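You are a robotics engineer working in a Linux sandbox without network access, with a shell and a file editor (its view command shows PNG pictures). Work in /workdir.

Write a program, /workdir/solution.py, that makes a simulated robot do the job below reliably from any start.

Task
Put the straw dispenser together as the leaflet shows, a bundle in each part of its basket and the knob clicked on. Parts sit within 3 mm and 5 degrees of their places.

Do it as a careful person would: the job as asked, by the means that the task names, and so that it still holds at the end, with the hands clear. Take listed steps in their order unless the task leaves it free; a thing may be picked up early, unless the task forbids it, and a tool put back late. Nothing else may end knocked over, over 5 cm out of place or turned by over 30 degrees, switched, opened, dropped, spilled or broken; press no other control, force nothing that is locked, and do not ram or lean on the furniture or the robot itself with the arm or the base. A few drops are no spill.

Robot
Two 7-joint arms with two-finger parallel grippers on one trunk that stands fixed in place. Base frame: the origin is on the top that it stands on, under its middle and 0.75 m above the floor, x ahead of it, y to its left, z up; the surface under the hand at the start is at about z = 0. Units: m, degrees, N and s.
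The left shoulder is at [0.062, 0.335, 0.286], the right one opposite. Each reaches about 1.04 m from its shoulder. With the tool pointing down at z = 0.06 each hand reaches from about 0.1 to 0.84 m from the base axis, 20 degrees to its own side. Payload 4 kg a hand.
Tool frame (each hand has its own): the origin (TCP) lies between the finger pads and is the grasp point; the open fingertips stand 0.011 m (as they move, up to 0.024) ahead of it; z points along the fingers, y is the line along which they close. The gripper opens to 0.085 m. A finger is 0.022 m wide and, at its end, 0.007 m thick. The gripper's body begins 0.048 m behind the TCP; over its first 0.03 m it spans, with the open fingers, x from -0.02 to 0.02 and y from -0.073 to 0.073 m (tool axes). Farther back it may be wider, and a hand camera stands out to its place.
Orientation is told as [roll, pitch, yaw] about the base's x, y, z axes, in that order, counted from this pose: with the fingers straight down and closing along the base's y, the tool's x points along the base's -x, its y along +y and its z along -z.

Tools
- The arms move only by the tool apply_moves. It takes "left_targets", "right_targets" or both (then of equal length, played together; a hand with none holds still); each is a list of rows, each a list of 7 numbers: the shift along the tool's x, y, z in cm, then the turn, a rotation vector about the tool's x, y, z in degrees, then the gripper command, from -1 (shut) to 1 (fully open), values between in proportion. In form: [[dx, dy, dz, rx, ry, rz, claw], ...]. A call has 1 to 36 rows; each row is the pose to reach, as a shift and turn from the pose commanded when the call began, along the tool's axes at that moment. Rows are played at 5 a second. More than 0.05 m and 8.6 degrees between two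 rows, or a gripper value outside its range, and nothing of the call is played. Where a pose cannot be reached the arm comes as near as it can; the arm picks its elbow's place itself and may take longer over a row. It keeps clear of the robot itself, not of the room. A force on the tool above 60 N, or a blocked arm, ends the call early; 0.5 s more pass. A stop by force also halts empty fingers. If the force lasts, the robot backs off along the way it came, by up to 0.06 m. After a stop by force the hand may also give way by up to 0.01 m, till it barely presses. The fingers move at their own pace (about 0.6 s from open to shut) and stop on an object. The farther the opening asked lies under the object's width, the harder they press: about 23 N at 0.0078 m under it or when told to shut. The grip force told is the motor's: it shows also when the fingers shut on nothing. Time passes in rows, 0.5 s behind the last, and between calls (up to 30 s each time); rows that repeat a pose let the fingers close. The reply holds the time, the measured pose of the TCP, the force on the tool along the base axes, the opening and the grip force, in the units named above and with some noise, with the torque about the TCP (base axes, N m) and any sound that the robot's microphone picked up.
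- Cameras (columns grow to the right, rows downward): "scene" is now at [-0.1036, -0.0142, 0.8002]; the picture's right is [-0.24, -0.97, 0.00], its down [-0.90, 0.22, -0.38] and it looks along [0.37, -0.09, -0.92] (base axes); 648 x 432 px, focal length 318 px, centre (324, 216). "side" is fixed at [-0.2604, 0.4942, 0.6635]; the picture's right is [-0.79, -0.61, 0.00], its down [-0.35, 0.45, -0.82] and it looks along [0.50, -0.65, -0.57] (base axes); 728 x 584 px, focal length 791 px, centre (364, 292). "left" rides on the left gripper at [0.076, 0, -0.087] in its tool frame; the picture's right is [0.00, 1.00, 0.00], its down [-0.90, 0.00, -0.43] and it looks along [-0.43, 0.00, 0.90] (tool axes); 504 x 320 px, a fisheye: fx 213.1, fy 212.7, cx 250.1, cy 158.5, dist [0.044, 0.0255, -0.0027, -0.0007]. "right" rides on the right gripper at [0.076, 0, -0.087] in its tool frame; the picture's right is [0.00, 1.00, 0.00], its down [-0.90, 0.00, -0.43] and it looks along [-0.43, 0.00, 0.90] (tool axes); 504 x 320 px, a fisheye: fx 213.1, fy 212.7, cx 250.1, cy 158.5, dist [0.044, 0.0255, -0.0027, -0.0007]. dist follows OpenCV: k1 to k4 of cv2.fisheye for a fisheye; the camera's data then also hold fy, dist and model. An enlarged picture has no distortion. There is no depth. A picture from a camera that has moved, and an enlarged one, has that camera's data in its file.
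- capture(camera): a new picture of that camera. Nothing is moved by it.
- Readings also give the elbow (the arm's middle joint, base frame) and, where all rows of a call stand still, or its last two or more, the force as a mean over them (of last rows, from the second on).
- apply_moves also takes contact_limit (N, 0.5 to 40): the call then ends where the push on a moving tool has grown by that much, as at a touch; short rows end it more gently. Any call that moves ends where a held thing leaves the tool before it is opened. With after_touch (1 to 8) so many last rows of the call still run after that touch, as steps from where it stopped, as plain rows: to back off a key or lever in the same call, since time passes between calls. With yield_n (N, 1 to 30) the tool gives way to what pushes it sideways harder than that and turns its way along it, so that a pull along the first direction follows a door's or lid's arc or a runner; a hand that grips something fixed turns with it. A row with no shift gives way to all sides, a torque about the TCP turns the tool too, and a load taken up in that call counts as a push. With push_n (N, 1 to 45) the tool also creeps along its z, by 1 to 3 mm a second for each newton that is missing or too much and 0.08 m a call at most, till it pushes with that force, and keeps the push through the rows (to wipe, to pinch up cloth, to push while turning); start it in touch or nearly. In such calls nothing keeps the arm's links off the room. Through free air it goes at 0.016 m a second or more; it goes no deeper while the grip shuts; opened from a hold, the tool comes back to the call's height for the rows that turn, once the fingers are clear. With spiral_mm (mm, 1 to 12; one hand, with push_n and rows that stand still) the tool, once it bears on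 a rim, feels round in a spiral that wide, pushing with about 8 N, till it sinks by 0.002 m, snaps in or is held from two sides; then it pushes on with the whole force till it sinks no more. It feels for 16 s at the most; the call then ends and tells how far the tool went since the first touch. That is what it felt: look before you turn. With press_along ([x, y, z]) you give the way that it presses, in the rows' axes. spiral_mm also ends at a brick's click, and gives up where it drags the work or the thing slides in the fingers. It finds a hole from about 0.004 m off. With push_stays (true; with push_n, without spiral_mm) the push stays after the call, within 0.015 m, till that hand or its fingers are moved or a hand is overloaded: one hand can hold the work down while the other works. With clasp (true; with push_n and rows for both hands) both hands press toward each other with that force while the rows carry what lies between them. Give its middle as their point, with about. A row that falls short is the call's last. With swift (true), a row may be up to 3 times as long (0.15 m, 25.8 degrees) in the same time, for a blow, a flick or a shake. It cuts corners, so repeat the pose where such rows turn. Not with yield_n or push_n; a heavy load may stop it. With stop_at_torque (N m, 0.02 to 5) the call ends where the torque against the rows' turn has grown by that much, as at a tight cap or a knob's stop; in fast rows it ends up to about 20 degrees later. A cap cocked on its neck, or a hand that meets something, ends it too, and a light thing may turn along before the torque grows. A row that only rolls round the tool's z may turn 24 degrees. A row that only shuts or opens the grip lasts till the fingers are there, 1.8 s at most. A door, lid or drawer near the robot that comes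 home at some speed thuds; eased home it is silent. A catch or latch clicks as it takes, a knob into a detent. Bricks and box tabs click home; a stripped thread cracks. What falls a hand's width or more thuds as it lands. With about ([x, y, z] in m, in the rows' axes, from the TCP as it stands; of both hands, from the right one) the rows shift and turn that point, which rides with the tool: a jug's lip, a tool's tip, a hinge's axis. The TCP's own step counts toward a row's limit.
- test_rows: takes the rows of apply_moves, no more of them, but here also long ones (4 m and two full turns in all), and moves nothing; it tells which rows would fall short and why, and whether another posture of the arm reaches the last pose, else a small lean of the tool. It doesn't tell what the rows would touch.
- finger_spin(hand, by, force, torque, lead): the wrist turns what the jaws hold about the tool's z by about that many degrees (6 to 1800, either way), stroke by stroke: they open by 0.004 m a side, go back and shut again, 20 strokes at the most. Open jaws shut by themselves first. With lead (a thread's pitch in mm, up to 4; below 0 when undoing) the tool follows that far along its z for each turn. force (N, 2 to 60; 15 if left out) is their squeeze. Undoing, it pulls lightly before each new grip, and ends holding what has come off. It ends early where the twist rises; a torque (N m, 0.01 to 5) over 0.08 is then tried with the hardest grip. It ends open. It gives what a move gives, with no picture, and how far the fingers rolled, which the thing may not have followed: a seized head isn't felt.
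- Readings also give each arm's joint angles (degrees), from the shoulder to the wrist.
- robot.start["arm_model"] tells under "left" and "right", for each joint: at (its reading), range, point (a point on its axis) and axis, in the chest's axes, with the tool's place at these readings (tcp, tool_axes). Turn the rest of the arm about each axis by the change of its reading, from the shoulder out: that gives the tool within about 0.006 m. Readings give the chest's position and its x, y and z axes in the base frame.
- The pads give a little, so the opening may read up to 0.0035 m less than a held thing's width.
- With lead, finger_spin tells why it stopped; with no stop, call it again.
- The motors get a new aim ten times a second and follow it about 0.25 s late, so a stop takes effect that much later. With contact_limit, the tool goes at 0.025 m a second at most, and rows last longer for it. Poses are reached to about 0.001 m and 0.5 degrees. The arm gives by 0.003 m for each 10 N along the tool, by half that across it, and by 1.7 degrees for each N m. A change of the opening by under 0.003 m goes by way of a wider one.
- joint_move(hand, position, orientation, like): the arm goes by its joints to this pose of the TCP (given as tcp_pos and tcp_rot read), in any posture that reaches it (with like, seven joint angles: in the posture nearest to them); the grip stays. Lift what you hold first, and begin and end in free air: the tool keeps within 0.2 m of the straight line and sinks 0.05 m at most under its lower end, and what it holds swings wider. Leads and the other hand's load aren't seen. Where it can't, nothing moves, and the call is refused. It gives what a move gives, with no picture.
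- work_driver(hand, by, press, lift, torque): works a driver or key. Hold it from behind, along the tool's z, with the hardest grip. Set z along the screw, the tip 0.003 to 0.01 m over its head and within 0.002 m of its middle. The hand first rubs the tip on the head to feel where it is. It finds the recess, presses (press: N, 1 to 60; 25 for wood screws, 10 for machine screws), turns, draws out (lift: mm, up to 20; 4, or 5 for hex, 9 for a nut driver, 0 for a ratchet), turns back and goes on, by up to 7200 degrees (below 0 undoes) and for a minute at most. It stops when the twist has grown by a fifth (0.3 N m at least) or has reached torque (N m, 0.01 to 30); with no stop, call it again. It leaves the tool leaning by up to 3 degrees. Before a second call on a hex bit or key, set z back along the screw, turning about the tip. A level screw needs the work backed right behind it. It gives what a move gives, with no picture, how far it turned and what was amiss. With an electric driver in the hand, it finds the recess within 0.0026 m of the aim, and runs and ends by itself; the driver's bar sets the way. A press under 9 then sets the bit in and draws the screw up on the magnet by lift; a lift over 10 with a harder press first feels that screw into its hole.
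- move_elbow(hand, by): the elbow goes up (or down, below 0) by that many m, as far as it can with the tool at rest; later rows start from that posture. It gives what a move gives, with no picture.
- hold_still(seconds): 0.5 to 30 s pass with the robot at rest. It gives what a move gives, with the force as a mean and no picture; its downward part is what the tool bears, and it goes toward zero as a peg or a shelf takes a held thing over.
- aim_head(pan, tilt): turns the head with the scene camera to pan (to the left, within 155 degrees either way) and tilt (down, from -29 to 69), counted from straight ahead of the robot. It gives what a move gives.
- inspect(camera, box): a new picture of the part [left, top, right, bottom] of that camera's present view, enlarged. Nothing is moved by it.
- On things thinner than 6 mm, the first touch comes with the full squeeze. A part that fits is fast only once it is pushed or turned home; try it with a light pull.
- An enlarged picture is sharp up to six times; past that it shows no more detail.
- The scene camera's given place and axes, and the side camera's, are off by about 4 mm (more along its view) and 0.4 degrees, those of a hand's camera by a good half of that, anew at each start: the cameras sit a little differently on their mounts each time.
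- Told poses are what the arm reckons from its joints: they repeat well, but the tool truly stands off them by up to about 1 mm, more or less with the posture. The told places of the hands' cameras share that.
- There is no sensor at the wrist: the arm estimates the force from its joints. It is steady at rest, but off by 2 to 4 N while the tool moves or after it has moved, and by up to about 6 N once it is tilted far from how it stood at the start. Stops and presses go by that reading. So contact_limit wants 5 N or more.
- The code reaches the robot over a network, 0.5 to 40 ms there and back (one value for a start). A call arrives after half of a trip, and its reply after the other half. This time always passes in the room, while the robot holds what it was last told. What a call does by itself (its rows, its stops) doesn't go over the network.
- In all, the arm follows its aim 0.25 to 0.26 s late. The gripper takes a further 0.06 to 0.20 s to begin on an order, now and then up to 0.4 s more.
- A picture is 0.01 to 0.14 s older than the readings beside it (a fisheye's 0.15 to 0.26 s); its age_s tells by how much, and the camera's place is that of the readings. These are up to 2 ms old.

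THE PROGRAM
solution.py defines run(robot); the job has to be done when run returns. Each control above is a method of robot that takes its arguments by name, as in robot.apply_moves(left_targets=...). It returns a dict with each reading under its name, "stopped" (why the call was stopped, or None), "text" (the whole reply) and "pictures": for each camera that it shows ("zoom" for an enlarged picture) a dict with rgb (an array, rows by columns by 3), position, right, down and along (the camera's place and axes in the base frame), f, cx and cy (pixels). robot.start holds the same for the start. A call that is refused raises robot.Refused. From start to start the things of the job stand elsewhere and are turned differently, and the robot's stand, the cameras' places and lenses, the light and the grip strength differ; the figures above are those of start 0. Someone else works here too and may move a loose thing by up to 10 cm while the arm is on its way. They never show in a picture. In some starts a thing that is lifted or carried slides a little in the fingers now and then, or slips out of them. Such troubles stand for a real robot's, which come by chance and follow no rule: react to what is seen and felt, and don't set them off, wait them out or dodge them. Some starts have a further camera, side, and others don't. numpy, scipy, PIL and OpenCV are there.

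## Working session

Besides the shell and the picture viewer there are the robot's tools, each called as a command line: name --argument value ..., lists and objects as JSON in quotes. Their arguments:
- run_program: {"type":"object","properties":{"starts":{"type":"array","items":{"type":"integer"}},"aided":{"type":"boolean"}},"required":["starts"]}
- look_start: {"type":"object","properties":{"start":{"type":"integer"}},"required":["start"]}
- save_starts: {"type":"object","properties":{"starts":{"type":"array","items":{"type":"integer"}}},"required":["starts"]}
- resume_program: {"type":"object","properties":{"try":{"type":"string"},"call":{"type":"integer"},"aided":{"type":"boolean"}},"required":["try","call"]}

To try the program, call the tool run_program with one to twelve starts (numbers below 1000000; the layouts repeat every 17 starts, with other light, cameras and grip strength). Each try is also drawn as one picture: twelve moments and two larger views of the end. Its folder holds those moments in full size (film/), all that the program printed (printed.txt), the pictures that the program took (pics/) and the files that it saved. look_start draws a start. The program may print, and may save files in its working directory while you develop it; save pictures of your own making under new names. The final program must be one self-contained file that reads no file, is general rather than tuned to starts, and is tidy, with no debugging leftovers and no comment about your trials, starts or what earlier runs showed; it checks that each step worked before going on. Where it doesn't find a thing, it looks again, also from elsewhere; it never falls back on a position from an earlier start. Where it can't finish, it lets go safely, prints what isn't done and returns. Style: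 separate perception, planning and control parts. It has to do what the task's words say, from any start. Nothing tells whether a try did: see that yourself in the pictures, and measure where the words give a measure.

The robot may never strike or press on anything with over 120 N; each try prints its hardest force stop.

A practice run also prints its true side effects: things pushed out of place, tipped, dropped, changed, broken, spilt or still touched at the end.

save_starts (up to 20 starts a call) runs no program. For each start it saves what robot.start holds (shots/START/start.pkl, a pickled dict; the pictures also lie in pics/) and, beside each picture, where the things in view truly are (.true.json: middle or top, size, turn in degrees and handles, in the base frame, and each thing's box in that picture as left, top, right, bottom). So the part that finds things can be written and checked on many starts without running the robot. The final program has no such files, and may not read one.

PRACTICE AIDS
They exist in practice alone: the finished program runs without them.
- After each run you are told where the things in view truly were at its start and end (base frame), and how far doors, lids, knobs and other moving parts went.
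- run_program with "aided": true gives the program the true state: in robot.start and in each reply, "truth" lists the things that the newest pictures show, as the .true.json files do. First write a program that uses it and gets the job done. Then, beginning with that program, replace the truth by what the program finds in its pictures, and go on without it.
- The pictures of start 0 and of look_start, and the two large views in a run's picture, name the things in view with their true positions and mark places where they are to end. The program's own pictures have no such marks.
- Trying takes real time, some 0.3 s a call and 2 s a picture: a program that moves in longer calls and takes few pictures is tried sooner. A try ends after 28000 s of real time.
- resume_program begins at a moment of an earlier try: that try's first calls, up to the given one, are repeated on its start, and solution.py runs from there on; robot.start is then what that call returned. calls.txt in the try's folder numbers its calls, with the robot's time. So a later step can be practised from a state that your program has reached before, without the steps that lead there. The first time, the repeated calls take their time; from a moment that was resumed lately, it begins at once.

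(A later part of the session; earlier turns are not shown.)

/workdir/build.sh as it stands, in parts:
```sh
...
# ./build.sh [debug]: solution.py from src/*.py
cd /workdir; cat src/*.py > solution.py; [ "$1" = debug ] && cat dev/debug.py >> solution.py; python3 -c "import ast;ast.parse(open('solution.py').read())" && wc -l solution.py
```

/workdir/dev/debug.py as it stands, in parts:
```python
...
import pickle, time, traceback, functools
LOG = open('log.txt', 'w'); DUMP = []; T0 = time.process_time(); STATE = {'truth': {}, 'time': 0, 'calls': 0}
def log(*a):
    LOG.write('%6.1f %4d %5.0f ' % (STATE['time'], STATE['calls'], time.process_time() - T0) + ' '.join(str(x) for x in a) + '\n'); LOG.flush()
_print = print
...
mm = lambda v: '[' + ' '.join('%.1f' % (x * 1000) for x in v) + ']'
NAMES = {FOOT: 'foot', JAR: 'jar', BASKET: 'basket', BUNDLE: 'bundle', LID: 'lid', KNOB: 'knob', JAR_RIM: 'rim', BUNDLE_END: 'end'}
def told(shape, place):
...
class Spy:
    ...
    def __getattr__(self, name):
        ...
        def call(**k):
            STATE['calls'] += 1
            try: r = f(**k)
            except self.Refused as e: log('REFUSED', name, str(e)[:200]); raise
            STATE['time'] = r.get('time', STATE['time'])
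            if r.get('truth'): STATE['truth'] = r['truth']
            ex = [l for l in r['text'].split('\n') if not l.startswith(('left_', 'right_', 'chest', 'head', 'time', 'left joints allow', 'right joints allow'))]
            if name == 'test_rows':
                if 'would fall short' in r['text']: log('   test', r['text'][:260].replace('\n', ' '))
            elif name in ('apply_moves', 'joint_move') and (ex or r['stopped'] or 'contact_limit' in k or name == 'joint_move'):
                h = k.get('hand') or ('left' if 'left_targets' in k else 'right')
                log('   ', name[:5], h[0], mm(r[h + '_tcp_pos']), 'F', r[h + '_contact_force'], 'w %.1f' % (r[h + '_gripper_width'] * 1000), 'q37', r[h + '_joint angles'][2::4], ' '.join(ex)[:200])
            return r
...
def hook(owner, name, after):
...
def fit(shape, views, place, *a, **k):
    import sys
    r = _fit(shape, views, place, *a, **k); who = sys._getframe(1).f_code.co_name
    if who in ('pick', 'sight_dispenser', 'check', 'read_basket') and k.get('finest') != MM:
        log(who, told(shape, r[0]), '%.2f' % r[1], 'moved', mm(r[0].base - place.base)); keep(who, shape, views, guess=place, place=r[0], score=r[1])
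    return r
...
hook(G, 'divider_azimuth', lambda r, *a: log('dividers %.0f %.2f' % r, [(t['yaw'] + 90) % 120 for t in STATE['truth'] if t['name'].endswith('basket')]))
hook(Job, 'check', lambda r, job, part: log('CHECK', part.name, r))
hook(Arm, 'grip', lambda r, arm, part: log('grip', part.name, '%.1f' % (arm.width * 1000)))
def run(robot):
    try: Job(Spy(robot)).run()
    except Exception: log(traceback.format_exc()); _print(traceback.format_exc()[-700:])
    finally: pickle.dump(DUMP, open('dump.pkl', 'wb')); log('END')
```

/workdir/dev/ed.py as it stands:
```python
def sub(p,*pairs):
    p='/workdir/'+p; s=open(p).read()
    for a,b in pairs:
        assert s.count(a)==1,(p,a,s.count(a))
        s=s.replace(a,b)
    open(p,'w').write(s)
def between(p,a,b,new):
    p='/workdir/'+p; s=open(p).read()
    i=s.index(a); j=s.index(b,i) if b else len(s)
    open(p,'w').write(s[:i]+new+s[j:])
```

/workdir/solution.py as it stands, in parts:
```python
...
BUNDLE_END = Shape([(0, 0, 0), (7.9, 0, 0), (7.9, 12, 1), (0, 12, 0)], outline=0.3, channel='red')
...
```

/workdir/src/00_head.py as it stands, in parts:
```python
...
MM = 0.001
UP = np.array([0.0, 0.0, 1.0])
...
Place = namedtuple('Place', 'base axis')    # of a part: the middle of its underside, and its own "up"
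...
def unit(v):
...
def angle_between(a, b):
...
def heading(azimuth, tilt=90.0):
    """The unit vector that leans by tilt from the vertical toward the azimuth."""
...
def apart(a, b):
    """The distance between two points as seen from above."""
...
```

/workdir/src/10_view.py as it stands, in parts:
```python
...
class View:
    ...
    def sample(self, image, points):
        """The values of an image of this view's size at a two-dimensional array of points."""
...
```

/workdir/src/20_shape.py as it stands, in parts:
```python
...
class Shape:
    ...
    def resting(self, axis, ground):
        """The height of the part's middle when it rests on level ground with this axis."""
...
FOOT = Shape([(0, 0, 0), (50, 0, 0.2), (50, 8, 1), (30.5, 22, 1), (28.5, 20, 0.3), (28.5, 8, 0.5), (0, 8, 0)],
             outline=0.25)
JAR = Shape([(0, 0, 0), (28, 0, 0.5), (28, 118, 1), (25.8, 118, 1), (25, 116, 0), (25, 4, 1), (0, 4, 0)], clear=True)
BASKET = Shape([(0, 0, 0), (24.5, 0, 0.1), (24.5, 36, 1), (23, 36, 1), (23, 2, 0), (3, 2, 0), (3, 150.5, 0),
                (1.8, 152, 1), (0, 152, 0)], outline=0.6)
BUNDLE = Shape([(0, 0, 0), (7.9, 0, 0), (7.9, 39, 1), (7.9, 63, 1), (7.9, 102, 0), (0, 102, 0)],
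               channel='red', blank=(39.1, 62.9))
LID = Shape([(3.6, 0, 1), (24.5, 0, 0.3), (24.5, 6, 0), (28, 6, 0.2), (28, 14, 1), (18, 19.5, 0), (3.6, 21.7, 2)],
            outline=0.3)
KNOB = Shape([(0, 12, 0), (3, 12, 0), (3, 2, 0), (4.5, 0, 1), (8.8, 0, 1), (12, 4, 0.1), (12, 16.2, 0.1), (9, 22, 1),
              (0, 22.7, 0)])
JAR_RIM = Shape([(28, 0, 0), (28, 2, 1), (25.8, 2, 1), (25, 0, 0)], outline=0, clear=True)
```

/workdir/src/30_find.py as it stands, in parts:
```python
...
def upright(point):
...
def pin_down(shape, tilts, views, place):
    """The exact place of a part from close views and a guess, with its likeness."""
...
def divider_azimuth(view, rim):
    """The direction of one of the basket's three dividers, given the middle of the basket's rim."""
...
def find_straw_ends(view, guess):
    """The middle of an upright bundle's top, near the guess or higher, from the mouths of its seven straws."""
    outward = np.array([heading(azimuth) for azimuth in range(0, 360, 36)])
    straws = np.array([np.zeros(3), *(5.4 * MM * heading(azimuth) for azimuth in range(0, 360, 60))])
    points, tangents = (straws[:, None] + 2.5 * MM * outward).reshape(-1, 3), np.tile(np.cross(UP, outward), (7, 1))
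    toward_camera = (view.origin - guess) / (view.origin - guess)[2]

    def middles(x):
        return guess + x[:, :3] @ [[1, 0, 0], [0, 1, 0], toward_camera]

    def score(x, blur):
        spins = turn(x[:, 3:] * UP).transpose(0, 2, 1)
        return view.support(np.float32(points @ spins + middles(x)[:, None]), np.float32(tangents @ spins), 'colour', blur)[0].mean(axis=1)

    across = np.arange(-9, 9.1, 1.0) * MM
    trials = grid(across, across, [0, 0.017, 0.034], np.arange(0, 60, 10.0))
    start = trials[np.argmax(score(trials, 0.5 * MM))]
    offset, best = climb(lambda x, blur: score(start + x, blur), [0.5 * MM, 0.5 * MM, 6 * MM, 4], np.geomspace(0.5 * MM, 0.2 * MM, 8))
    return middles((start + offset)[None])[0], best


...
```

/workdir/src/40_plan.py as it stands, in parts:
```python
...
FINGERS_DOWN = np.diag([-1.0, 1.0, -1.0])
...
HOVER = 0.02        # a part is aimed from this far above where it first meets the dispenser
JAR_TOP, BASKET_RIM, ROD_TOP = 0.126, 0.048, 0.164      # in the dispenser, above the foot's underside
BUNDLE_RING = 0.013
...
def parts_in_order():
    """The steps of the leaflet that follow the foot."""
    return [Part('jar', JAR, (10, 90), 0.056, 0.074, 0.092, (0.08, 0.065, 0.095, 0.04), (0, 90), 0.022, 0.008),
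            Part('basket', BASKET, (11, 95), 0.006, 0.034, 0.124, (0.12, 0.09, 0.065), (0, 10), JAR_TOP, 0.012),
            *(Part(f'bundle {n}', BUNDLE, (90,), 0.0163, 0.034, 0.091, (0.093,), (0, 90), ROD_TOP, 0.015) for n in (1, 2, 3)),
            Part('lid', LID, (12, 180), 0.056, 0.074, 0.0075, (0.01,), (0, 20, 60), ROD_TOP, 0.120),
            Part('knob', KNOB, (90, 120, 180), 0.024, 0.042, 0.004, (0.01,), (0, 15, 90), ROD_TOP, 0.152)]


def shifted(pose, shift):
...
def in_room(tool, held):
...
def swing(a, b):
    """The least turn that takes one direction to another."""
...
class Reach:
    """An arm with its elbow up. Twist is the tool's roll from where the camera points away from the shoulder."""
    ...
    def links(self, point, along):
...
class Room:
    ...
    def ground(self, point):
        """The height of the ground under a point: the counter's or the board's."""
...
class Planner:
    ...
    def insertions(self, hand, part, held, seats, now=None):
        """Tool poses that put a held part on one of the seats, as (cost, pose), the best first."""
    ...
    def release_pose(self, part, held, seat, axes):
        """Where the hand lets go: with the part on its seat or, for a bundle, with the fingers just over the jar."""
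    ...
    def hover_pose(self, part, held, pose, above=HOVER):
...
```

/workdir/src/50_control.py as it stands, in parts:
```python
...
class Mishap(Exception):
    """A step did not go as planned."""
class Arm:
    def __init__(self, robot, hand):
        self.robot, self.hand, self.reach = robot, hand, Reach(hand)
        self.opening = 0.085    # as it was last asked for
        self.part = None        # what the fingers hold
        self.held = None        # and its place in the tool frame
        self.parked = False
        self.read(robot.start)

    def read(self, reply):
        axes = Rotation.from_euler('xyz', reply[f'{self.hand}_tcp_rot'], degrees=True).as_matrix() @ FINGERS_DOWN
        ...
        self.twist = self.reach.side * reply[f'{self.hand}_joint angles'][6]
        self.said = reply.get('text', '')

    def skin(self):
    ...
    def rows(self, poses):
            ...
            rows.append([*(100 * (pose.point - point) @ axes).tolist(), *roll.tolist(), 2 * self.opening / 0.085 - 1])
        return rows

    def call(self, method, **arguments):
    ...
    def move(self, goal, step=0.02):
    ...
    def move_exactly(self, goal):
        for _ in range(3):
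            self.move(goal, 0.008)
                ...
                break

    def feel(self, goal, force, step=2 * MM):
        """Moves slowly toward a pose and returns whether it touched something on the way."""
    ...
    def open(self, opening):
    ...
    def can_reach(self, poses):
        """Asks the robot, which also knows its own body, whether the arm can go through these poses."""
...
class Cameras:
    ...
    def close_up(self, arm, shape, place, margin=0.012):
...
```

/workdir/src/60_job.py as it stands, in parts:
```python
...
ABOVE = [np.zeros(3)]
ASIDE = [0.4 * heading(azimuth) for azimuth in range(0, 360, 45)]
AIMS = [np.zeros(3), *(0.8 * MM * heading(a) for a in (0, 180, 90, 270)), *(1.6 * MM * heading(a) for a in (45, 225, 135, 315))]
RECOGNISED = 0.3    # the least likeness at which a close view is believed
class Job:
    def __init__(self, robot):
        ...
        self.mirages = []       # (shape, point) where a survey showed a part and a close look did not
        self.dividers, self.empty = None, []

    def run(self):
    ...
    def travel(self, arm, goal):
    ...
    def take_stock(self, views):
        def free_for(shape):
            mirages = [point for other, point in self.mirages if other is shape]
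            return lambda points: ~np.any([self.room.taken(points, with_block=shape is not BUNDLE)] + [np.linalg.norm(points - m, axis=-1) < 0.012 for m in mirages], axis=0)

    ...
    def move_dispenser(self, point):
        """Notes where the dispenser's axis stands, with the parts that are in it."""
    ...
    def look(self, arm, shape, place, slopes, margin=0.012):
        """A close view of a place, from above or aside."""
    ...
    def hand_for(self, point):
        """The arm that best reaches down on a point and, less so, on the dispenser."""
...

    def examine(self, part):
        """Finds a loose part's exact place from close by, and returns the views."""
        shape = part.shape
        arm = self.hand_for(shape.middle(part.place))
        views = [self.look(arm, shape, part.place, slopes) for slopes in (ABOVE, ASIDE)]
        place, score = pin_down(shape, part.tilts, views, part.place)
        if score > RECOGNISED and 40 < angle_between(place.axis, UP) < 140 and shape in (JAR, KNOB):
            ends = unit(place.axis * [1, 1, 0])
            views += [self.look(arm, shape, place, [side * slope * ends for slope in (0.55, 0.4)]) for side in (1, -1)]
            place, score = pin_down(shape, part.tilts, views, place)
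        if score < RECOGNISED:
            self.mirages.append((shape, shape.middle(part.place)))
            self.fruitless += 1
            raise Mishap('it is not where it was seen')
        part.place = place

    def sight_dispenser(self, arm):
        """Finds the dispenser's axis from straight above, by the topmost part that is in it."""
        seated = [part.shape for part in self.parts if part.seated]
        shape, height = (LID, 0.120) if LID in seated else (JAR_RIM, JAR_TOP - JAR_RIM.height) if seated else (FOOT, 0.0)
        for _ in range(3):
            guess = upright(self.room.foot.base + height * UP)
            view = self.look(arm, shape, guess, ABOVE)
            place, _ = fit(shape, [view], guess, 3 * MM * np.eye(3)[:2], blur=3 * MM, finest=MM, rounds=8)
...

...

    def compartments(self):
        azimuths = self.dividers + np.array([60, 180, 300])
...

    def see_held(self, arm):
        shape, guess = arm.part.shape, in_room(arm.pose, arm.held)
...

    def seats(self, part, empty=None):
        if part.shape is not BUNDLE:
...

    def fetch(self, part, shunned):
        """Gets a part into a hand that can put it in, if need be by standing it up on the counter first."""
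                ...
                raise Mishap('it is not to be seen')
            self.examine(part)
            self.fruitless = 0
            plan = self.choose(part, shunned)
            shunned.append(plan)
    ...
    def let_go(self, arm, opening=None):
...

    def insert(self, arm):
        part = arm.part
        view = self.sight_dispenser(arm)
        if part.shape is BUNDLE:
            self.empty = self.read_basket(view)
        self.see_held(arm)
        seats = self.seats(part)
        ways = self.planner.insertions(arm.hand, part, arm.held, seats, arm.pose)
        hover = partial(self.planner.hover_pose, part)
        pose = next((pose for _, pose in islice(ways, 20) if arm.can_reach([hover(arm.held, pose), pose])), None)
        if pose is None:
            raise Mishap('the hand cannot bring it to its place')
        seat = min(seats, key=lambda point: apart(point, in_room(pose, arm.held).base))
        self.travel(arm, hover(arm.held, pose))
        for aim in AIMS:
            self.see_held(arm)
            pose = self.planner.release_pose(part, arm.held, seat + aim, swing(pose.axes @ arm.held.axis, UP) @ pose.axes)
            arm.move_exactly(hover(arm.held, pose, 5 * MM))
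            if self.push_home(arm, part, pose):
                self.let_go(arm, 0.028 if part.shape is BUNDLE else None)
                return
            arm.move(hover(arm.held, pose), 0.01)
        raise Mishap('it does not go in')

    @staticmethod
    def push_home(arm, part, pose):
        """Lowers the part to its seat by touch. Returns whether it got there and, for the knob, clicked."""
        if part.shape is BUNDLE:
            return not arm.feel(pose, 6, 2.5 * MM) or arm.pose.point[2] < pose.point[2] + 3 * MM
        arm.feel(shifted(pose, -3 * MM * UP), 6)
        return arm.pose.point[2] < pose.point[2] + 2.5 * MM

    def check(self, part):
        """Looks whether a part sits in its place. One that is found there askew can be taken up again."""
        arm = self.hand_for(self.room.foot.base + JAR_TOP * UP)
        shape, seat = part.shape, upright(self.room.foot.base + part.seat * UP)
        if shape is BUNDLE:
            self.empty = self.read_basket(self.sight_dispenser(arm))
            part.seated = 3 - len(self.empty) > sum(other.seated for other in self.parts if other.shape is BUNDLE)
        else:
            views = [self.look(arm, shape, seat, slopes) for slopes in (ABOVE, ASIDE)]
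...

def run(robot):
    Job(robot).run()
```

```bash
cd /workdir; python3 - <<'E'
exec(open('dev/ed.py').read())
sub('src/30_find.py',("5.4 * MM * heading","5.27 * MM * heading"),("2.5 * MM * outward).reshape","2.45 * MM * outward).reshape"))
sub('src/50_control.py',("        self.parked = False\n        self.read(robot.start)","        self.parked = False\n        self.clicks = 0\n        self.read(robot.start)"),
 ("        self.said = reply.get('text', '')\n","        self.clicks += any(sound in reply.get('text', '').partition('heard:')[2] for sound in ('snap', 'click'))\n"))
between('src/60_job.py',"    def sight_dispenser","        for _ in range(3):",'''    def landmark(self):
        """The topmost round edge of the dispenser as it now stands, as (shape, place)."""
        seated = [part.shape for part in self.parts if part.seated]
        shape, height = (LID, LID_SEAT) if LID in seated else (JAR_RIM, JAR_TOP - JAR_RIM.height) if seated else (FOOT, 0.0)
        return shape, upright(self.room.foot.base + height * UP)

    def sight_dispenser(self, arm):
        """Finds the dispenser's axis from straight above, and returns the view."""
''')
sub('src/60_job.py',("            guess = upright(self.room.foot.base + height * UP)\n","            shape, guess = self.landmark()\n"))
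sub('src/40_plan.py',("JAR_TOP, BASKET_RIM, ROD_TOP = 0.126, 0.048, 0.164 ","BASKET_RIM, STRAW_TOP, LID_SEAT, JAR_TOP, ROD_TOP = 0.048, 0.117, 0.12, 0.126, 0.164 "),("ROD_TOP, 0.120)","ROD_TOP, LID_SEAT)"))
between('src/60_job.py',"    def compartments","    def see_held",'''    def dispenser_is_there(self, arm):
        shape, guess = self.landmark()
        place, score = fit(shape, [self.cameras.close_up(arm, shape, guess)], guess, MM * np.eye(3)[:2], blur=1.5 * MM, rounds=8)
        return score > 0.15 and apart(place.base, guess.base) < 3 * MM

    def read_basket(self, view):
        """Notes the empty compartments from a view from above. Returns the places of bundles that stand too high."""
        foot, red = self.room.foot.base, np.float32(view.red())
        dividers, _ = divider_azimuth(view, foot + BASKET_RIM * UP)
        self.empty, raised = [], []
        for azimuth in dividers + np.array([60, 180, 300]):
            middle = foot + BUNDLE_RING * heading(azimuth)
            wedge = [[foot + STRAW_TOP * UP + radius * MM * heading(azimuth + aside) for radius in range(9, 21)] for aside in range(-35, 36, 5)]
            top, score = find_straw_ends(view, middle + STRAW_TOP * UP)
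            if view.sample(red, np.array(wedge)).mean() < 0.25:
                self.empty.append(middle)
            elif score > 0.4 and top[2] > foot[2] + STRAW_TOP + 0.015:
                self.empty.append(middle)
                raised.append(upright(top - BUNDLE.height * UP))
        return raised

''')
between('src/60_job.py',"    def seats(","    def fetch",'''    def seats(self, part):
        return [point + part.seat * UP for point in (self.empty if part.shape is BUNDLE else [self.room.foot.base])]

''')
between('src/60_job.py',"    def insert(","def run(robot)",'''    def insert(self, arm):
        """Puts the held part into the dispenser. Where it meets a rim, the aim is shifted a little."""
        part = arm.part
        seat, pose = self.bring_over(arm)
        for aim in AIMS:
            self.see_held(arm)
            pose = self.planner.release_pose(part, arm.held, seat + aim, swing(pose.axes @ arm.held.axis, UP) @ pose.axes)
            arm.move_exactly(self.planner.hover_pose(part, arm.held, pose, 5 * MM))
            if self.push_home(arm, part, pose):
                self.let_go(arm, 0.028 if part.shape is BUNDLE else None)
                return
            arm.move(self.planner.hover_pose(part, arm.held, pose), 0.01)
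            if not self.dispenser_is_there(arm):
                seat, pose = self.bring_over(arm)
        raise Mishap('it does not go in')

    def bring_over(self, arm):
        """Carries the held part to just above the dispenser. Returns its seat and the tool's pose there."""
        part = arm.part
        hover = partial(self.planner.hover_pose, part)
        for _ in range(3):
            view = self.sight_dispenser(arm)
            if part.shape is BUNDLE:
                self.read_basket(view)
            self.see_held(arm)
            ways = self.planner.insertions(arm.hand, part, arm.held, self.seats(part), arm.pose)
            pose = next((pose for _, pose in islice(ways, 20) if arm.can_reach([hover(arm.held, pose), pose])), None)
            if pose is None:
                raise Mishap('the hand cannot bring it to its place')
            self.travel(arm, hover(arm.held, pose))
            if self.dispenser_is_there(arm):
                break
        return min(self.seats(part), key=partial(apart, in_room(pose, arm.held).base)), pose

    @staticmethod
    def push_home(arm, part, pose):
        """Lowers the part to its seat by touch. Returns whether it got there and, for the knob, clicked."""
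        def short_by():
            return arm.pose.point[2] - pose.point[2]

        if part.shape is BUNDLE:
            return not arm.feel(pose, 6, 2.5 * MM) or short_by() < 3 * MM
        clicks, beyond = arm.clicks, shifted(pose, -8 * MM * UP)
        touched = arm.feel(beyond, 6)
        if part.shape is not KNOB:
            return touched and -6 * MM < short_by() < 2.5 * MM
        if touched and arm.clicks == clicks and short_by() < 6 * MM:
            arm.feel(beyond, 16, MM)
        return arm.clicks > clicks

    def check(self, part):
        """Looks whether a part sits in its place. One that is found there askew can be taken up again."""
        arm = self.hand_for(self.room.foot.base + JAR_TOP * UP)
        shape, seat = part.shape, upright(self.room.foot.base + part.seat * UP)
        if shape is BUNDLE:
            raised = self.read_basket(self.sight_dispenser(arm))
            part.seated = 3 - len(self.empty) > sum(other.seated for other in self.parts if other.shape is BUNDLE)
            if raised:
                part.place = raised[0]
        else:
            views = [self.look(arm, shape, seat, slopes) for slopes in (ABOVE, ASIDE)]
            place, score = pin_down(shape, (), views, seat)
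            part.seated = score > 0.25 and np.linalg.norm(place.base - seat.base) < 4 * MM and angle_between(place.axis, UP) < 4
            if score > RECOGNISED and not part.seated:
                part.place = place
            if shape is BASKET and part.seated:
                self.read_basket(views[0])
        self.move_dispenser(self.room.foot.base)
        return part.seated


''')
sub('src/60_job.py',("        self.dividers, self.empty = None, []\n","        self.empty = []         # the middles of the basket's empty compartments\n"),
 ("np.linalg.norm(points - m, axis=-1) < 0.012","np.linalg.norm(points - m, axis=-1) < 0.007"))
between('src/60_job.py',"    def examine","    def landmark",'''    def examine(self, part):
        """Finds a loose part's exact place from close by."""
        shape = part.shape
        self.mirages.append((shape, shape.middle(part.place)))
        self.fruitless += 1
        arm = self.hand_for(shape.middle(part.place))
        views = [self.look(arm, shape, part.place, slopes) for slopes in (ABOVE, ASIDE)]
        place, score = pin_down(shape, part.tilts, views, part.place)
        if score > RECOGNISED and 40 < angle_between(place.axis, UP) < 140 and shape in (JAR, KNOB):
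            ends = unit(place.axis * [1, 1, 0])
            views += [self.look(arm, shape, place, [side * slope * ends for slope in (0.55, 0.4)]) for side in (1, -1)]
            place, score = pin_down(shape, part.tilts, views, place)
        if score < RECOGNISED:
            raise Mishap('it is not where it was seen')
        sunk = shape.resting(place.axis, self.room.ground(place.base)) - shape.middle(place)[2]
        part.place = Place(place.base + np.clip(sunk, 0, 3 * MM) * UP, place.axis)
        self.mirages, self.fruitless = [], 0

''')
sub('src/60_job.py',("            self.examine(part)\n            self.fruitless = 0\n","            self.examine(part)\n"))
sub('dev/debug.py',(", BUNDLE_END: 'end'",""),
 ("'%6.1f %4d %5.0f ' % (STATE['time'], STATE['calls'], time.process_time() - T0)","'%4.0f %3d %3.0f %4.0f ' % (STATE['time'], STATE['calls'], time.process_time() - T0, time.time() - W0)"),
 ("T0 = time.process_time();","T0 = time.process_time(); W0 = time.time(); COST = {};"),
 ("            try: r = f(**k)\n","            w = time.time()\n            try: r = f(**k)\n"),
 ("            STATE['time'] = r.get","            c = COST.setdefault(name, [0, 0]); c[0] += 1; c[1] += time.time() - w\n            STATE['time'] = r.get"),
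 ("'q37', r[h + '_joint angles'][2::4], ' '.join(ex)[:200])","'q', [round(q) for q in r[h + '_joint angles']], ' '.join(ex).replace('the force on the tool changed by as much as was asked', 'touch')[:90])"),
 ("            return r\n        return call","""            if name == 'apply_moves':
                h = 'left' if 'left_targets' in k else 'right'; R = Reach(h)
                ax = Rotation.from_euler('xyz', r[h + '_tcp_rot'], degrees=True).as_matrix() @ FINGERS_DOWN
                off = np.array(r[h + '_elbow']) - R.shoulder - R.links(np.array(r[h + '_tcp_pos']), ax[:, 2])[0]
                if np.linalg.norm(off) > STATE.get('elbow', 0.05) + 0.03: STATE['elbow'] = np.linalg.norm(off); log('ELBOW off', h, mm(off), r[h + '_elbow'])
            return r
        return call"""),
 ("log('END')","log('END', {k: (v[0], round(v[1])) for k, v in COST.items()})"),
 ("'check', 'read_basket')","'check', 'dispenser_is_there')"),
 ("hook(Job, 'check',","hook(G, 'find_straw_ends', lambda r, v, g: r[1] > 0.33 and log('ends', mm(r[0] - g), '%.2f' % r[1]))\nhook(Job, 'check',"))
E
cat > dev/show.sh <<'E'
#!/bin/sh
# brief view of logs: dev/show.sh runs/015*
for d in "$@"; do echo "== $d"; grep -E "PRINT|END|Traceback|Error|REFUSED|plan |ELBOW" $d/log.txt | cut -c1-150; done
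E
chmod +x dev/show.sh; ./build.sh debug
```

```text
1674 solution.py
```

run_program --starts '[0,3,7,15]' --aided true

```text
start 0: the program ran to its end; ended at 1754 s after 819 calls; force stops 0; side effects: none; picture: runs/015_start0/film.png
truly, at the start (base frame, m): dispenser foot middle [0.325, -0.219, 0.011], turned -103.0 degrees; clear straw jar middle [0.389, -0.147, 0.028], turned -176.0 degrees; lift basket middle [0.149, 0.186, 0.076], turned 108.0 degrees; straw bundle middle [0.358, 0.165, 0.059], turned -90.0 degrees; straw bundle middle [0.358, 0.113, 0.059], turned -90.0 degrees; straw bundle middle [0.358, 0.061, 0.059], turned -90.0 degrees; domed lid middle [0.121, -0.032, 0.011], turned 64.0 degrees; lift knob middle [0.252, 0.029, 0.02], turned -2.0 degrees; straw dispenser leaflet middle [0.52, -0.108, 0.133], turned -87.0 degrees; salt shaker middle [0.57, -0.4, 0.044], turned -90.0 degrees; standing paper napkin middle [0.349, -0.44, 0.09], its own corners [[0.348, -0.408, 0.04], [0.353, -0.472, 0.04], [0.355, -0.482, 0.138], [0.342, -0.398, 0.138]], 8% lying open; straw board middle [0.31, 0.065, 0.02], turned -90.0 degrees; full napkin box middle [0.35, -0.44, 0.035], turned -82.0 degrees; pepper shaker middle [0.58, -0.47, 0.044], turned -90.0 degrees; boxed napkin stack middle [0.35, -0.44, 0.022]; full napkin box base middle [0.35, -0.44, 0.007], turned -82.0 degrees
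truly, at the end (base frame, m): dispenser foot middle [0.325, -0.219, 0.011], turned -103.0 degrees; clear straw jar middle [0.22, -0.185, 0.028], turned 150.0 degrees; lift basket middle [0.149, 0.186, 0.076], turned 108.0 degrees; straw bundle middle [0.358, 0.165, 0.059], turned -90.0 degrees; straw bundle middle [0.358, 0.113, 0.059], turned -90.0 degrees; straw bundle middle [0.358, 0.061, 0.059], turned -90.0 degrees; domed lid middle [0.121, -0.032, 0.011], turned 64.0 degrees; lift knob middle [0.252, 0.029, 0.02], turned -2.0 degrees; standing paper napkin middle [0.349, -0.44, 0.09], its own corners [[0.348, -0.408, 0.04], [0.353, -0.472, 0.04], [0.355, -0.482, 0.138], [0.342, -0.398, 0.138]], 8% lying open; napkin wrapper middle [0.288, 0.538, 0.019]; napkin stack middle [0.285, 0.546, 0.017]; full napkin box middle [0.35, -0.44, 0.035], turned -82.0 degrees; boxed napkin stack middle [0.35, -0.44, 0.022]; open paper napkin middle [0.34, -0.68, 0.001], its own corners [[0.243, -0.568, 0.0], [0.228, -0.777, 0.0], [0.437, -0.792, 0.0], [0.452, -0.583, 0.0]], 100% lying open; full napkin box base middle [0.35, -0.44, 0.007], turned -82.0 degrees; spray bottle trigger middle [0.602, -0.795, 0.225], turned to -0.0 degrees (shut 0.0, open 20.0)
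truly, parts that move: spray bottle trigger turns from 0 (shut) to 20 (open) degrees: -0 at the start, -0 to -0 on the way, -0 at the end
jar: there is no free way for the left hand.
jar: there is no free way for the left hand.
jar: there is no free way for the left hand.
jar: it could not be stood up.
jar: it could not be stood up.
jar: it could not be stood up.
jar: it could not be stood up.
Not done: jar, basket, bundle 1, bundle 2, bundle 3, lid, knob

start 3: the program ran to its end; ended at 1282 s after 707 calls; force stops 0; side effects: none; picture: runs/015_start3/film.png
truly, at the start (base frame, m): dispenser foot middle [0.36, -0.186, 0.011], turned 122.0 degrees; clear straw jar middle [0.286, 0.369, 0.059], turned 18.0 degrees; lift basket middle [0.159, 0.271, 0.076], turned 97.0 degrees; straw bundle middle [0.378, 0.261, 0.059], turned -90.0 degrees; straw bundle middle [0.378, 0.209, 0.059], turned -90.0 degrees; straw bundle middle [0.377, 0.157, 0.059], turned -90.0 degrees; domed lid middle [0.089, 0.051, 0.011], turned -93.0 degrees; lift knob middle [0.435, 0.052, 0.012], turned 98.0 degrees; straw dispenser leaflet middle [0.555, 0.021, 0.133], turned -90.0 degrees; napkin box base middle [0.484, 0.404, 0.007], turned -104.0 degrees; napkin box middle [0.631, 0.343, 0.03], turned -110.0 degrees; straw board middle [0.329, 0.161, 0.02], turned -90.0 degrees; standing paper napkin middle [0.349, -0.34, 0.09], its own corners [[0.348, -0.308, 0.04], [0.353, -0.372, 0.04], [0.355, -0.382, 0.138], [0.342, -0.298, 0.138]], 8% lying open; salt shaker middle [0.57, -0.3, 0.044], turned -90.0 degrees; full napkin box middle [0.35, -0.34, 0.035], turned -82.0 degrees; boxed napkin stack middle [0.35, -0.34, 0.022]
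truly, at the end (base frame, m): dispenser foot middle [0.36, -0.186, 0.011], turned 122.0 degrees; clear straw jar middle [0.36, -0.187, 0.067], turned -41.0 degrees; lift basket middle [0.359, -0.187, 0.088], turned 21.0 degrees; straw bundle middle [0.366, -0.176, 0.066], turned -136.0 degrees; straw bundle middle [0.346, -0.185, 0.066], turned -76.0 degrees; straw bundle middle [0.364, -0.198, 0.066], turned -90.0 degrees; domed lid middle [0.36, -0.187, 0.131], turned -138.0 degrees; lift knob middle [0.241, -0.21, 0.012], turned 90.0 degrees; standing paper napkin middle [0.349, -0.34, 0.09], its own corners [[0.348, -0.308, 0.04], [0.353, -0.372, 0.04], [0.355, -0.382, 0.138], [0.342, -0.298, 0.138]], 8% lying open; napkin wrapper middle [0.288, 0.638, 0.019]; napkin stack middle [0.285, 0.646, 0.017]; open paper napkin middle [0.34, -0.58, 0.001], its own corners [[0.243, -0.468, 0.0], [0.228, -0.677, 0.0], [0.437, -0.692, 0.0], [0.452, -0.483, 0.0]], 100% lying open; spray bottle trigger middle [0.602, -0.695, 0.225], turned to -0.0 degrees (shut 0.0, open 20.0); full napkin box middle [0.35, -0.34, 0.035], turned -82.0 degrees
truly, parts that move: spray bottle trigger turns from 0 (shut) to 20 (open) degrees: -0 at the start, -0 to -0 on the way, -0 at the end
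basket: the robot refused a move (it found no way there; nothing moved).
basket: it is not where it was seen.
basket: it is not where it was seen.
knob: it is not where it was seen.
knob: it is not where it was seen.
knob: the fingers did not close on the knob.
knob: it is not where it was seen.
knob: it is not where it was seen.
knob: the fingers did not close on the knob.
knob: it could not be stood up.
Not done: knob

start 7: the program ran to its end; ended at 661 s after 397 calls; force stops 0; side effects: none; picture: runs/015_start7/film.png
truly, at the start (base frame, m): dispenser foot middle [0.29, -0.215, 0.011], turned -160.0 degrees; clear straw jar middle [0.301, 0.287, 0.063], turned -7.0 degrees; lift basket middle [0.291, -0.093, 0.076], turned 0.0 degrees; straw bundle middle [0.307, 0.22, 0.059], turned -95.0 degrees; straw bundle middle [0.302, 0.168, 0.059], turned -95.0 degrees; straw bundle middle [0.298, 0.117, 0.059], turned -95.0 degrees; domed lid middle [0.214, 0.196, 0.019], turned 7.0 degrees; lift knob middle [0.365, 0.197, 0.012], turned 90.0 degrees; straw dispenser leaflet middle [0.502, -0.024, 0.133], turned -90.0 degrees; salt shaker middle [0.52, -0.35, 0.044], turned -90.0 degrees; straw board middle [0.25, 0.125, 0.02], turned -95.0 degrees; standing paper napkin middle [0.299, -0.39, 0.09], its own corners [[0.298, -0.358, 0.04], [0.303, -0.422, 0.04], [0.305, -0.432, 0.138], [0.292, -0.348, 0.138]], 8% lying open; pepper shaker middle [0.53, -0.42, 0.044], turned -90.0 degrees; napkin box middle [0.591, 0.293, 0.03], turned -115.0 degrees; napkin box base middle [0.45, 0.366, 0.007], turned -108.0 degrees; full napkin box middle [0.3, -0.39, 0.035], turned -82.0 degrees
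truly, at the end (base frame, m): dispenser foot middle [0.29, -0.215, 0.011], turned -160.0 degrees; clear straw jar middle [0.291, -0.215, 0.067], turned -93.0 degrees; lift basket middle [0.291, -0.216, 0.088], turned 0.0 degrees; straw bundle middle [0.279, -0.209, 0.066], turned -158.0 degrees; straw bundle middle [0.292, -0.228, 0.066], turned 22.0 degrees; straw bundle middle [0.3, -0.208, 0.066], turned -87.0 degrees; domed lid middle [0.291, -0.215, 0.131], turned -38.0 degrees; lift knob middle [0.291, -0.216, 0.164], turned 68.0 degrees; standing paper napkin middle [0.299, -0.39, 0.09], its own corners [[0.298, -0.358, 0.04], [0.303, -0.422, 0.04], [0.305, -0.432, 0.138], [0.292, -0.348, 0.138]], 8% lying open; spray bottle trigger middle [0.552, -0.745, 0.225], turned to -0.0 degrees (shut 0.0, open 20.0); napkin wrapper middle [0.238, 0.588, 0.019]; napkin stack middle [0.235, 0.596, 0.017]; open paper napkin middle [0.29, -0.63, 0.001], its own corners [[0.193, -0.518, 0.0], [0.178, -0.727, 0.0], [0.387, -0.742, 0.0], [0.402, -0.533, 0.0]], 100% lying open; full napkin box middle [0.3, -0.39, 0.035], turned -82.0 degrees; boxed napkin stack middle [0.3, -0.39, 0.022]; spray bottle middle [0.54, -0.71, 0.135], turned 110.0 degrees
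truly, parts that move: spray bottle trigger turns from 0 (shut) to 20 (open) degrees: -0 at the start, -0 to -0 on the way, -0 at the end
knob: it is not where it was seen.
The dispenser is together.

start 15: the program ran to its end; ended at 523 s after 309 calls; force stops 0; side effects: none; picture: runs/015_start15/film.png
truly, at the start (base frame, m): dispenser foot middle [0.241, -0.272, 0.011], turned 142.0 degrees; clear straw jar middle [0.159, -0.119, 0.059], turned -3.0 degrees; lift basket middle [0.306, 0.228, 0.079], turned -91.0 degrees; straw bundle middle [0.3, 0.163, 0.059], turned -95.0 degrees; straw bundle middle [0.295, 0.111, 0.059], turned -95.0 degrees; straw bundle middle [0.29, 0.06, 0.059], turned -95.0 degrees; domed lid middle [0.19, -0.029, 0.019], turned 119.0 degrees; lift knob middle [0.335, -0.138, 0.012], turned 145.0 degrees; straw dispenser leaflet middle [0.513, -0.101, 0.133], turned -93.0 degrees; salt shaker middle [0.52, -0.4, 0.044], turned -90.0 degrees; standing paper napkin middle [0.299, -0.44, 0.09], its own corners [[0.298, -0.408, 0.04], [0.303, -0.472, 0.04], [0.305, -0.482, 0.138], [0.292, -0.398, 0.138]], 8% lying open; straw board middle [0.243, 0.068, 0.02], turned -95.0 degrees; pepper shaker middle [0.53, -0.47, 0.044], turned -90.0 degrees; full napkin box middle [0.3, -0.44, 0.035], turned -82.0 degrees; boxed napkin stack middle [0.3, -0.44, 0.022]; full napkin box base middle [0.3, -0.44, 0.007], turned -82.0 degrees
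truly, at the end (base frame, m): dispenser foot middle [0.241, -0.272, 0.011], turned 142.0 degrees; clear straw jar middle [0.241, -0.272, 0.067], turned 12.0 degrees; lift basket middle [0.241, -0.272, 0.088], turned -161.0 degrees; straw bundle middle [0.232, -0.281, 0.066], turned -92.0 degrees; straw bundle middle [0.254, -0.276, 0.066], turned 166.0 degrees; straw bundle middle [0.237, -0.261, 0.066], turned 156.0 degrees; domed lid middle [0.24, -0.272, 0.131], turned 120.0 degrees; lift knob middle [0.241, -0.272, 0.164], turned 130.0 degrees; standing paper napkin middle [0.299, -0.44, 0.09], its own corners [[0.298, -0.408, 0.04], [0.303, -0.472, 0.04], [0.305, -0.482, 0.138], [0.292, -0.398, 0.138]], 8% lying open; napkin wrapper middle [0.238, 0.538, 0.019]; full napkin box middle [0.3, -0.44, 0.035], turned -82.0 degrees; napkin stack middle [0.235, 0.546, 0.017]; boxed napkin stack middle [0.3, -0.44, 0.022]; spray bottle trigger middle [0.552, -0.795, 0.225], turned to -0.0 degrees (shut 0.0, open 20.0); open paper napkin middle [0.29, -0.68, 0.001], its own corners [[0.193, -0.568, 0.0], [0.178, -0.777, 0.0], [0.387, -0.792, 0.0], [0.402, -0.583, 0.0]], 100% lying open; full napkin box base middle [0.3, -0.44, 0.007], turned -82.0 degrees
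truly, parts that move: spray bottle trigger turns from 0 (shut) to 20 (open) degrees: -0 at the start, -0 to -0 on the way, -0 at the end
The dispenser is together.
```

```bash
cd /workdir; dev/show.sh runs/015*
```

```text
== runs/015_start0
   5   2   0    5 ELBOW off right [53.5 -121.1 -32.8] [0.2379, -0.428, 0.6548]
  66  34   1   86 ELBOW off right [171.2 -90.3 -57.7] [0.279, -0.3698, 0.6429]
 115  54  41  209 plan jar left staged tilt 33 twist 10 slant 60 cost 0.58 to [184.0 -297.7 42.7]
 115  54  42  209 PRINT jar: there is no free way for the left hand.
 201  94  71  334 plan jar left staged tilt 33 twist 10 slant 60 cost 0.08 to [189.3 -294.6 46.2]
 201  94  71  334 PRINT jar: there is no free way for the left hand.
 288 135 100  465 plan jar left staged tilt 33 twist 10 slant 60 cost 0.09 to [189.3 -294.6 46.2]
 288 135 100  465 PRINT jar: there is no free way for the left hand.
 396 177 128  586 plan jar right staged tilt 33 twist -1 slant 120 cost 0.03 to [212.3 -178.7 43.1]
 479 218 149  701 plan jar right staged tilt 30 twist -2 slant 120 cost 0.00 to [200.8 -195.9 32.7]
 556 254 168  826 plan jar right staged tilt 30 twist -3 slant 120 cost 0.00 to [200.8 -195.9 32.7]
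 633 294 188  949 plan jar right staged tilt 30 twist -2 slant 120 cost 0.00 to [200.8 -195.9 32.7]
 660 311 188  992 PRINT jar: it could not be stood up.
 760 354 221 1144 plan jar right staged tilt 30 twist -3 slant 120 cost 0.00 to [200.8 -195.9 32.7]
 765 355 221 1148 ELBOW off right [-176.0 166.5 -116.2] [0.033, 0.0218, 0.5151]
 837 390 242 1252 plan jar right staged tilt 30 twist -3 slant 120 cost 0.00 to [200.8 -195.9 32.7]
 915 426 264 1345 plan jar right staged tilt 30 twist -3 slant 120 cost 0.00 to [200.8 -195.9 32.7]
 994 462 286 1450 plan jar right staged tilt 30 twist -3 slant 120 cost 0.00 to [200.8 -195.9 32.7]
1019 477 287 1487 PRINT jar: it could not be stood up.
1119 519 320 1632 plan jar right staged tilt 30 twist -3 slant 120 cost 0.00 to [200.8 -195.9 32.7]
1197 557 341 1751 plan jar right staged tilt 30 twist -3 slant 120 cost 0.00 to [200.8 -195.9 32.7]
1275 595 364 1860 plan jar right staged tilt 30 twist -3 slant 120 cost 0.00 to [200.8 -195.9 32.7]
1350 630 383 1968 plan jar right staged tilt 30 twist -3 slant 120 cost 0.00 to [200.8 -195.9 32.7]
1376 646 383 2003 PRINT jar: it could not be stood up.
1477 688 418 2155 plan jar right staged tilt 30 twist -3 slant 120 cost 0.00 to [200.8 -195.9 32.7]
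1557 724 441 2273 plan jar right staged tilt 30 twist -3 slant 120 cost 0.00 to [200.8 -195.9 32.7]
1636 760 464 2390 plan jar right staged tilt 30 twist -3 slant 120 cost 0.00 to [200.8 -195.9 32.7]
1718 798 489 2514 plan jar right staged tilt 30 twist -3 slant 120 cost 0.00 to [200.8 -195.9 32.7]
1745 815 490 2551 PRINT jar: it could not be stood up.
1754 819 490 2561 PRINT Not done: jar, basket, bundle 1, bundle 2, bundle 3, lid, knob
1754 819 490 2561 END {'joint_move': (51, 253), 'apply_moves': (430, 1248), 'aim_head': (1, 2), 'hold_still': (7, 7), 'capture': (7, 7), 'inspect': (1
== runs/015_start15
   6   3   0    6 ELBOW off right [70.7 -160.6 -56.1] [0.2341, -0.48, 0.638]
 111  46  29  182 plan jar left direct tilt 0 twist 87 slant 0 cost 0.00 to [240.6 -271.2 119.4]
 169  86  32  255 plan basket left direct tilt 12 twist 90 slant 0 cost 0.00 to [241.1 -272.8 159.9]
 236 128  41  377 plan bundle 1 right direct tilt 15 twist -33 slant 15 cost 0.00 to [235.4 -279.6 154.5]
 304 166  49  486 plan bundle 2 left direct tilt 0 twist -80 slant 0 cost 0.00 to [236.7 -260.1 152.4]
 372 203  56  574 plan bundle 3 right direct tilt 15 twist 28 slant 15 cost 0.00 to [235.4 -279.2 154.5]
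 436 240  59  652 plan lid left direct tilt 0 twist 95 slant 0 cost 0.00 to [240.9 -272.5 146.9]
 442 241  59  658 ELBOW off left [214.0 39.9 -86.4] [0.3322, 0.2231, 0.588]
 482 278  61  733 plan knob left direct tilt 0 twist 75 slant 0 cost 0.04 to [240.9 -272.9 179.6]
 516 307  63  794 PRINT The dispenser is together.
 523 309  63  802 END {'apply_moves': (175, 535), 'joint_move': (11, 50), 'aim_head': (1, 1), 'hold_still': (1, 2), 'capture': (1, 1), 'inspect': (74,
== runs/015_start3
   1   1   0    1 ELBOW off left [81.9 189.6 -74.4] [0.2271, 0.517, 0.624]
 107  45  33  182 plan jar left direct tilt 0 twist -21 slant 0 cost 0.00 to [358.8 -187.2 119.4]
 145  77  35  239 REFUSED joint_move it found no way there; nothing moved
 145  77  35  239 PRINT basket: the robot refused a move (it found no way there; nothing moved).
 226 107 111  404 PRINT basket: it is not where it was seen.
 298 136 166  536 PRINT basket: it is not where it was seen.
 374 167 219  662 plan basket right direct tilt 0 twist 66 slant 0 cost 0.62 to [358.7 -187.2 159.9]
 437 210 227  783 plan bundle 1 left direct tilt 0 twist 77 slant 0 cost 0.00 to [346.1 -185.4 152.4]
 499 248 233  885 plan bundle 2 right direct tilt 1 twist -48 slant 0 cost 0.00 to [365.4 -198.0 152.4]
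 526 263 234  923 ELBOW off right [170.2 -177.7 -92.4] [0.264, -0.499, 0.613]
 552 283 238  980 plan bundle 3 right direct tilt 0 twist 90 slant 0 cost 0.00 to [346.6 -184.4 152.4]
 605 317 241 1066 plan lid right direct tilt 0 twist 41 slant 0 cost 0.43 to [359.3 -187.6 146.9]
 655 359 244 1154 PRINT knob: it is not where it was seen.
 725 398 252 1247 PRINT knob: it is not where it was seen.
 773 433 273 1332 plan knob right staged tilt 44 twist -16 slant 135 cost 0.11 to [240.0 -190.5 30.1]
 805 442 273 1346 PRINT knob: the fingers did not close on the knob.
 866 480 278 1426 PRINT knob: it is not where it was seen.
 928 511 285 1511 PRINT knob: it is not where it was seen.
 999 548 303 1615 plan knob left staged tilt 44 twist 20 slant 135 cost 0.00 to [220.5 -150.0 30.1]
1016 557 303 1635 PRINT knob: the fingers did not close on the knob.
1099 599 322 1762 plan knob left staged tilt 35 twist 62 slant 120 cost 0.20 to [225.8 -210.0 34.2]
1142 628 335 1840 plan knob left staged tilt 29 twist 62 slant 120 cost 0.00 to [227.3 -210.0 31.6]
1191 658 348 1913 plan knob left staged tilt 29 twist 63 slant 120 cost 0.00 to [227.3 -210.0 31.6]
1238 687 358 1982 plan knob left staged tilt 28 twist 64 slant 120 cost 0.00 to [227.3 -210.0 31.6]
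1271 703 359 2016 PRINT knob: it could not be stood up.
1282 707 359 2028 PRINT Not done: knob
1282 707 359 2028 END {'apply_moves': (356, 1113), 'joint_move': (31, 154), 'aim_head': (1, 1), 'hold_still': (10, 12), 'capture': (10, 9), 'inspect':
== runs/015_start7
   6   3   0    7 ELBOW off right [58.1 -126.1 -36.5] [0.243, -0.4329, 0.651]
  66  35   1   88 ELBOW off right [170.4 -89.4 -56.6] [0.278, -0.3689, 0.644]
 107  45  29  177 plan jar left direct tilt 9 twist 83 slant 0 cost 0.00 to [291.1 -216.0 119.4]
 147  80  32  237 plan basket left direct tilt 0 twist 88 slant 0 cost 0.00 to [289.0 -215.8 159.9]
 210 120  37  340 plan bundle 1 right direct tilt 0 twist 21 slant 0 cost 0.00 to [300.1 -209.1 152.4]
 263 156  42  428 plan bundle 2 right direct tilt 0 twist 17 slant 0 cost 0.00 to [301.7 -209.0 152.4]
 313 191  47  513 plan bundle 3 right direct tilt 0 twist 79 slant 0 cost 0.00 to [290.4 -228.2 152.4]
 368 227  49  585 plan lid right direct tilt 0 twist 89 slant 0 cost 0.00 to [289.9 -215.6 146.9]
 430 268  52  674 PRINT knob: it is not where it was seen.
 484 296  57  756 ELBOW off right [195.3 -81.5 -104.9] [0.3821, -0.2379, 0.5411]
 490 304  66  785 plan knob right staged tilt 27 twist -76 slant 120 cost 0.51 to [156.3 -169.0 31.6]
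 567 338  81  896 plan knob right staged tilt 33 twist -126 slant 60 cost 0.25 to [159.2 -194.0 30.1]
 617 365  84  981 plan knob left direct tilt 0 twist 77 slant 0 cost 0.00 to [289.9 -215.0 179.6]
 654 395  85 1048 PRINT The dispenser is together.
 660 397  85 1055 END {'apply_moves': (218, 678), 'joint_move': (12, 69), 'aim_head': (1, 1), 'hold_still': (2, 2), 'capture': (2, 3), 'inspect': (100
```

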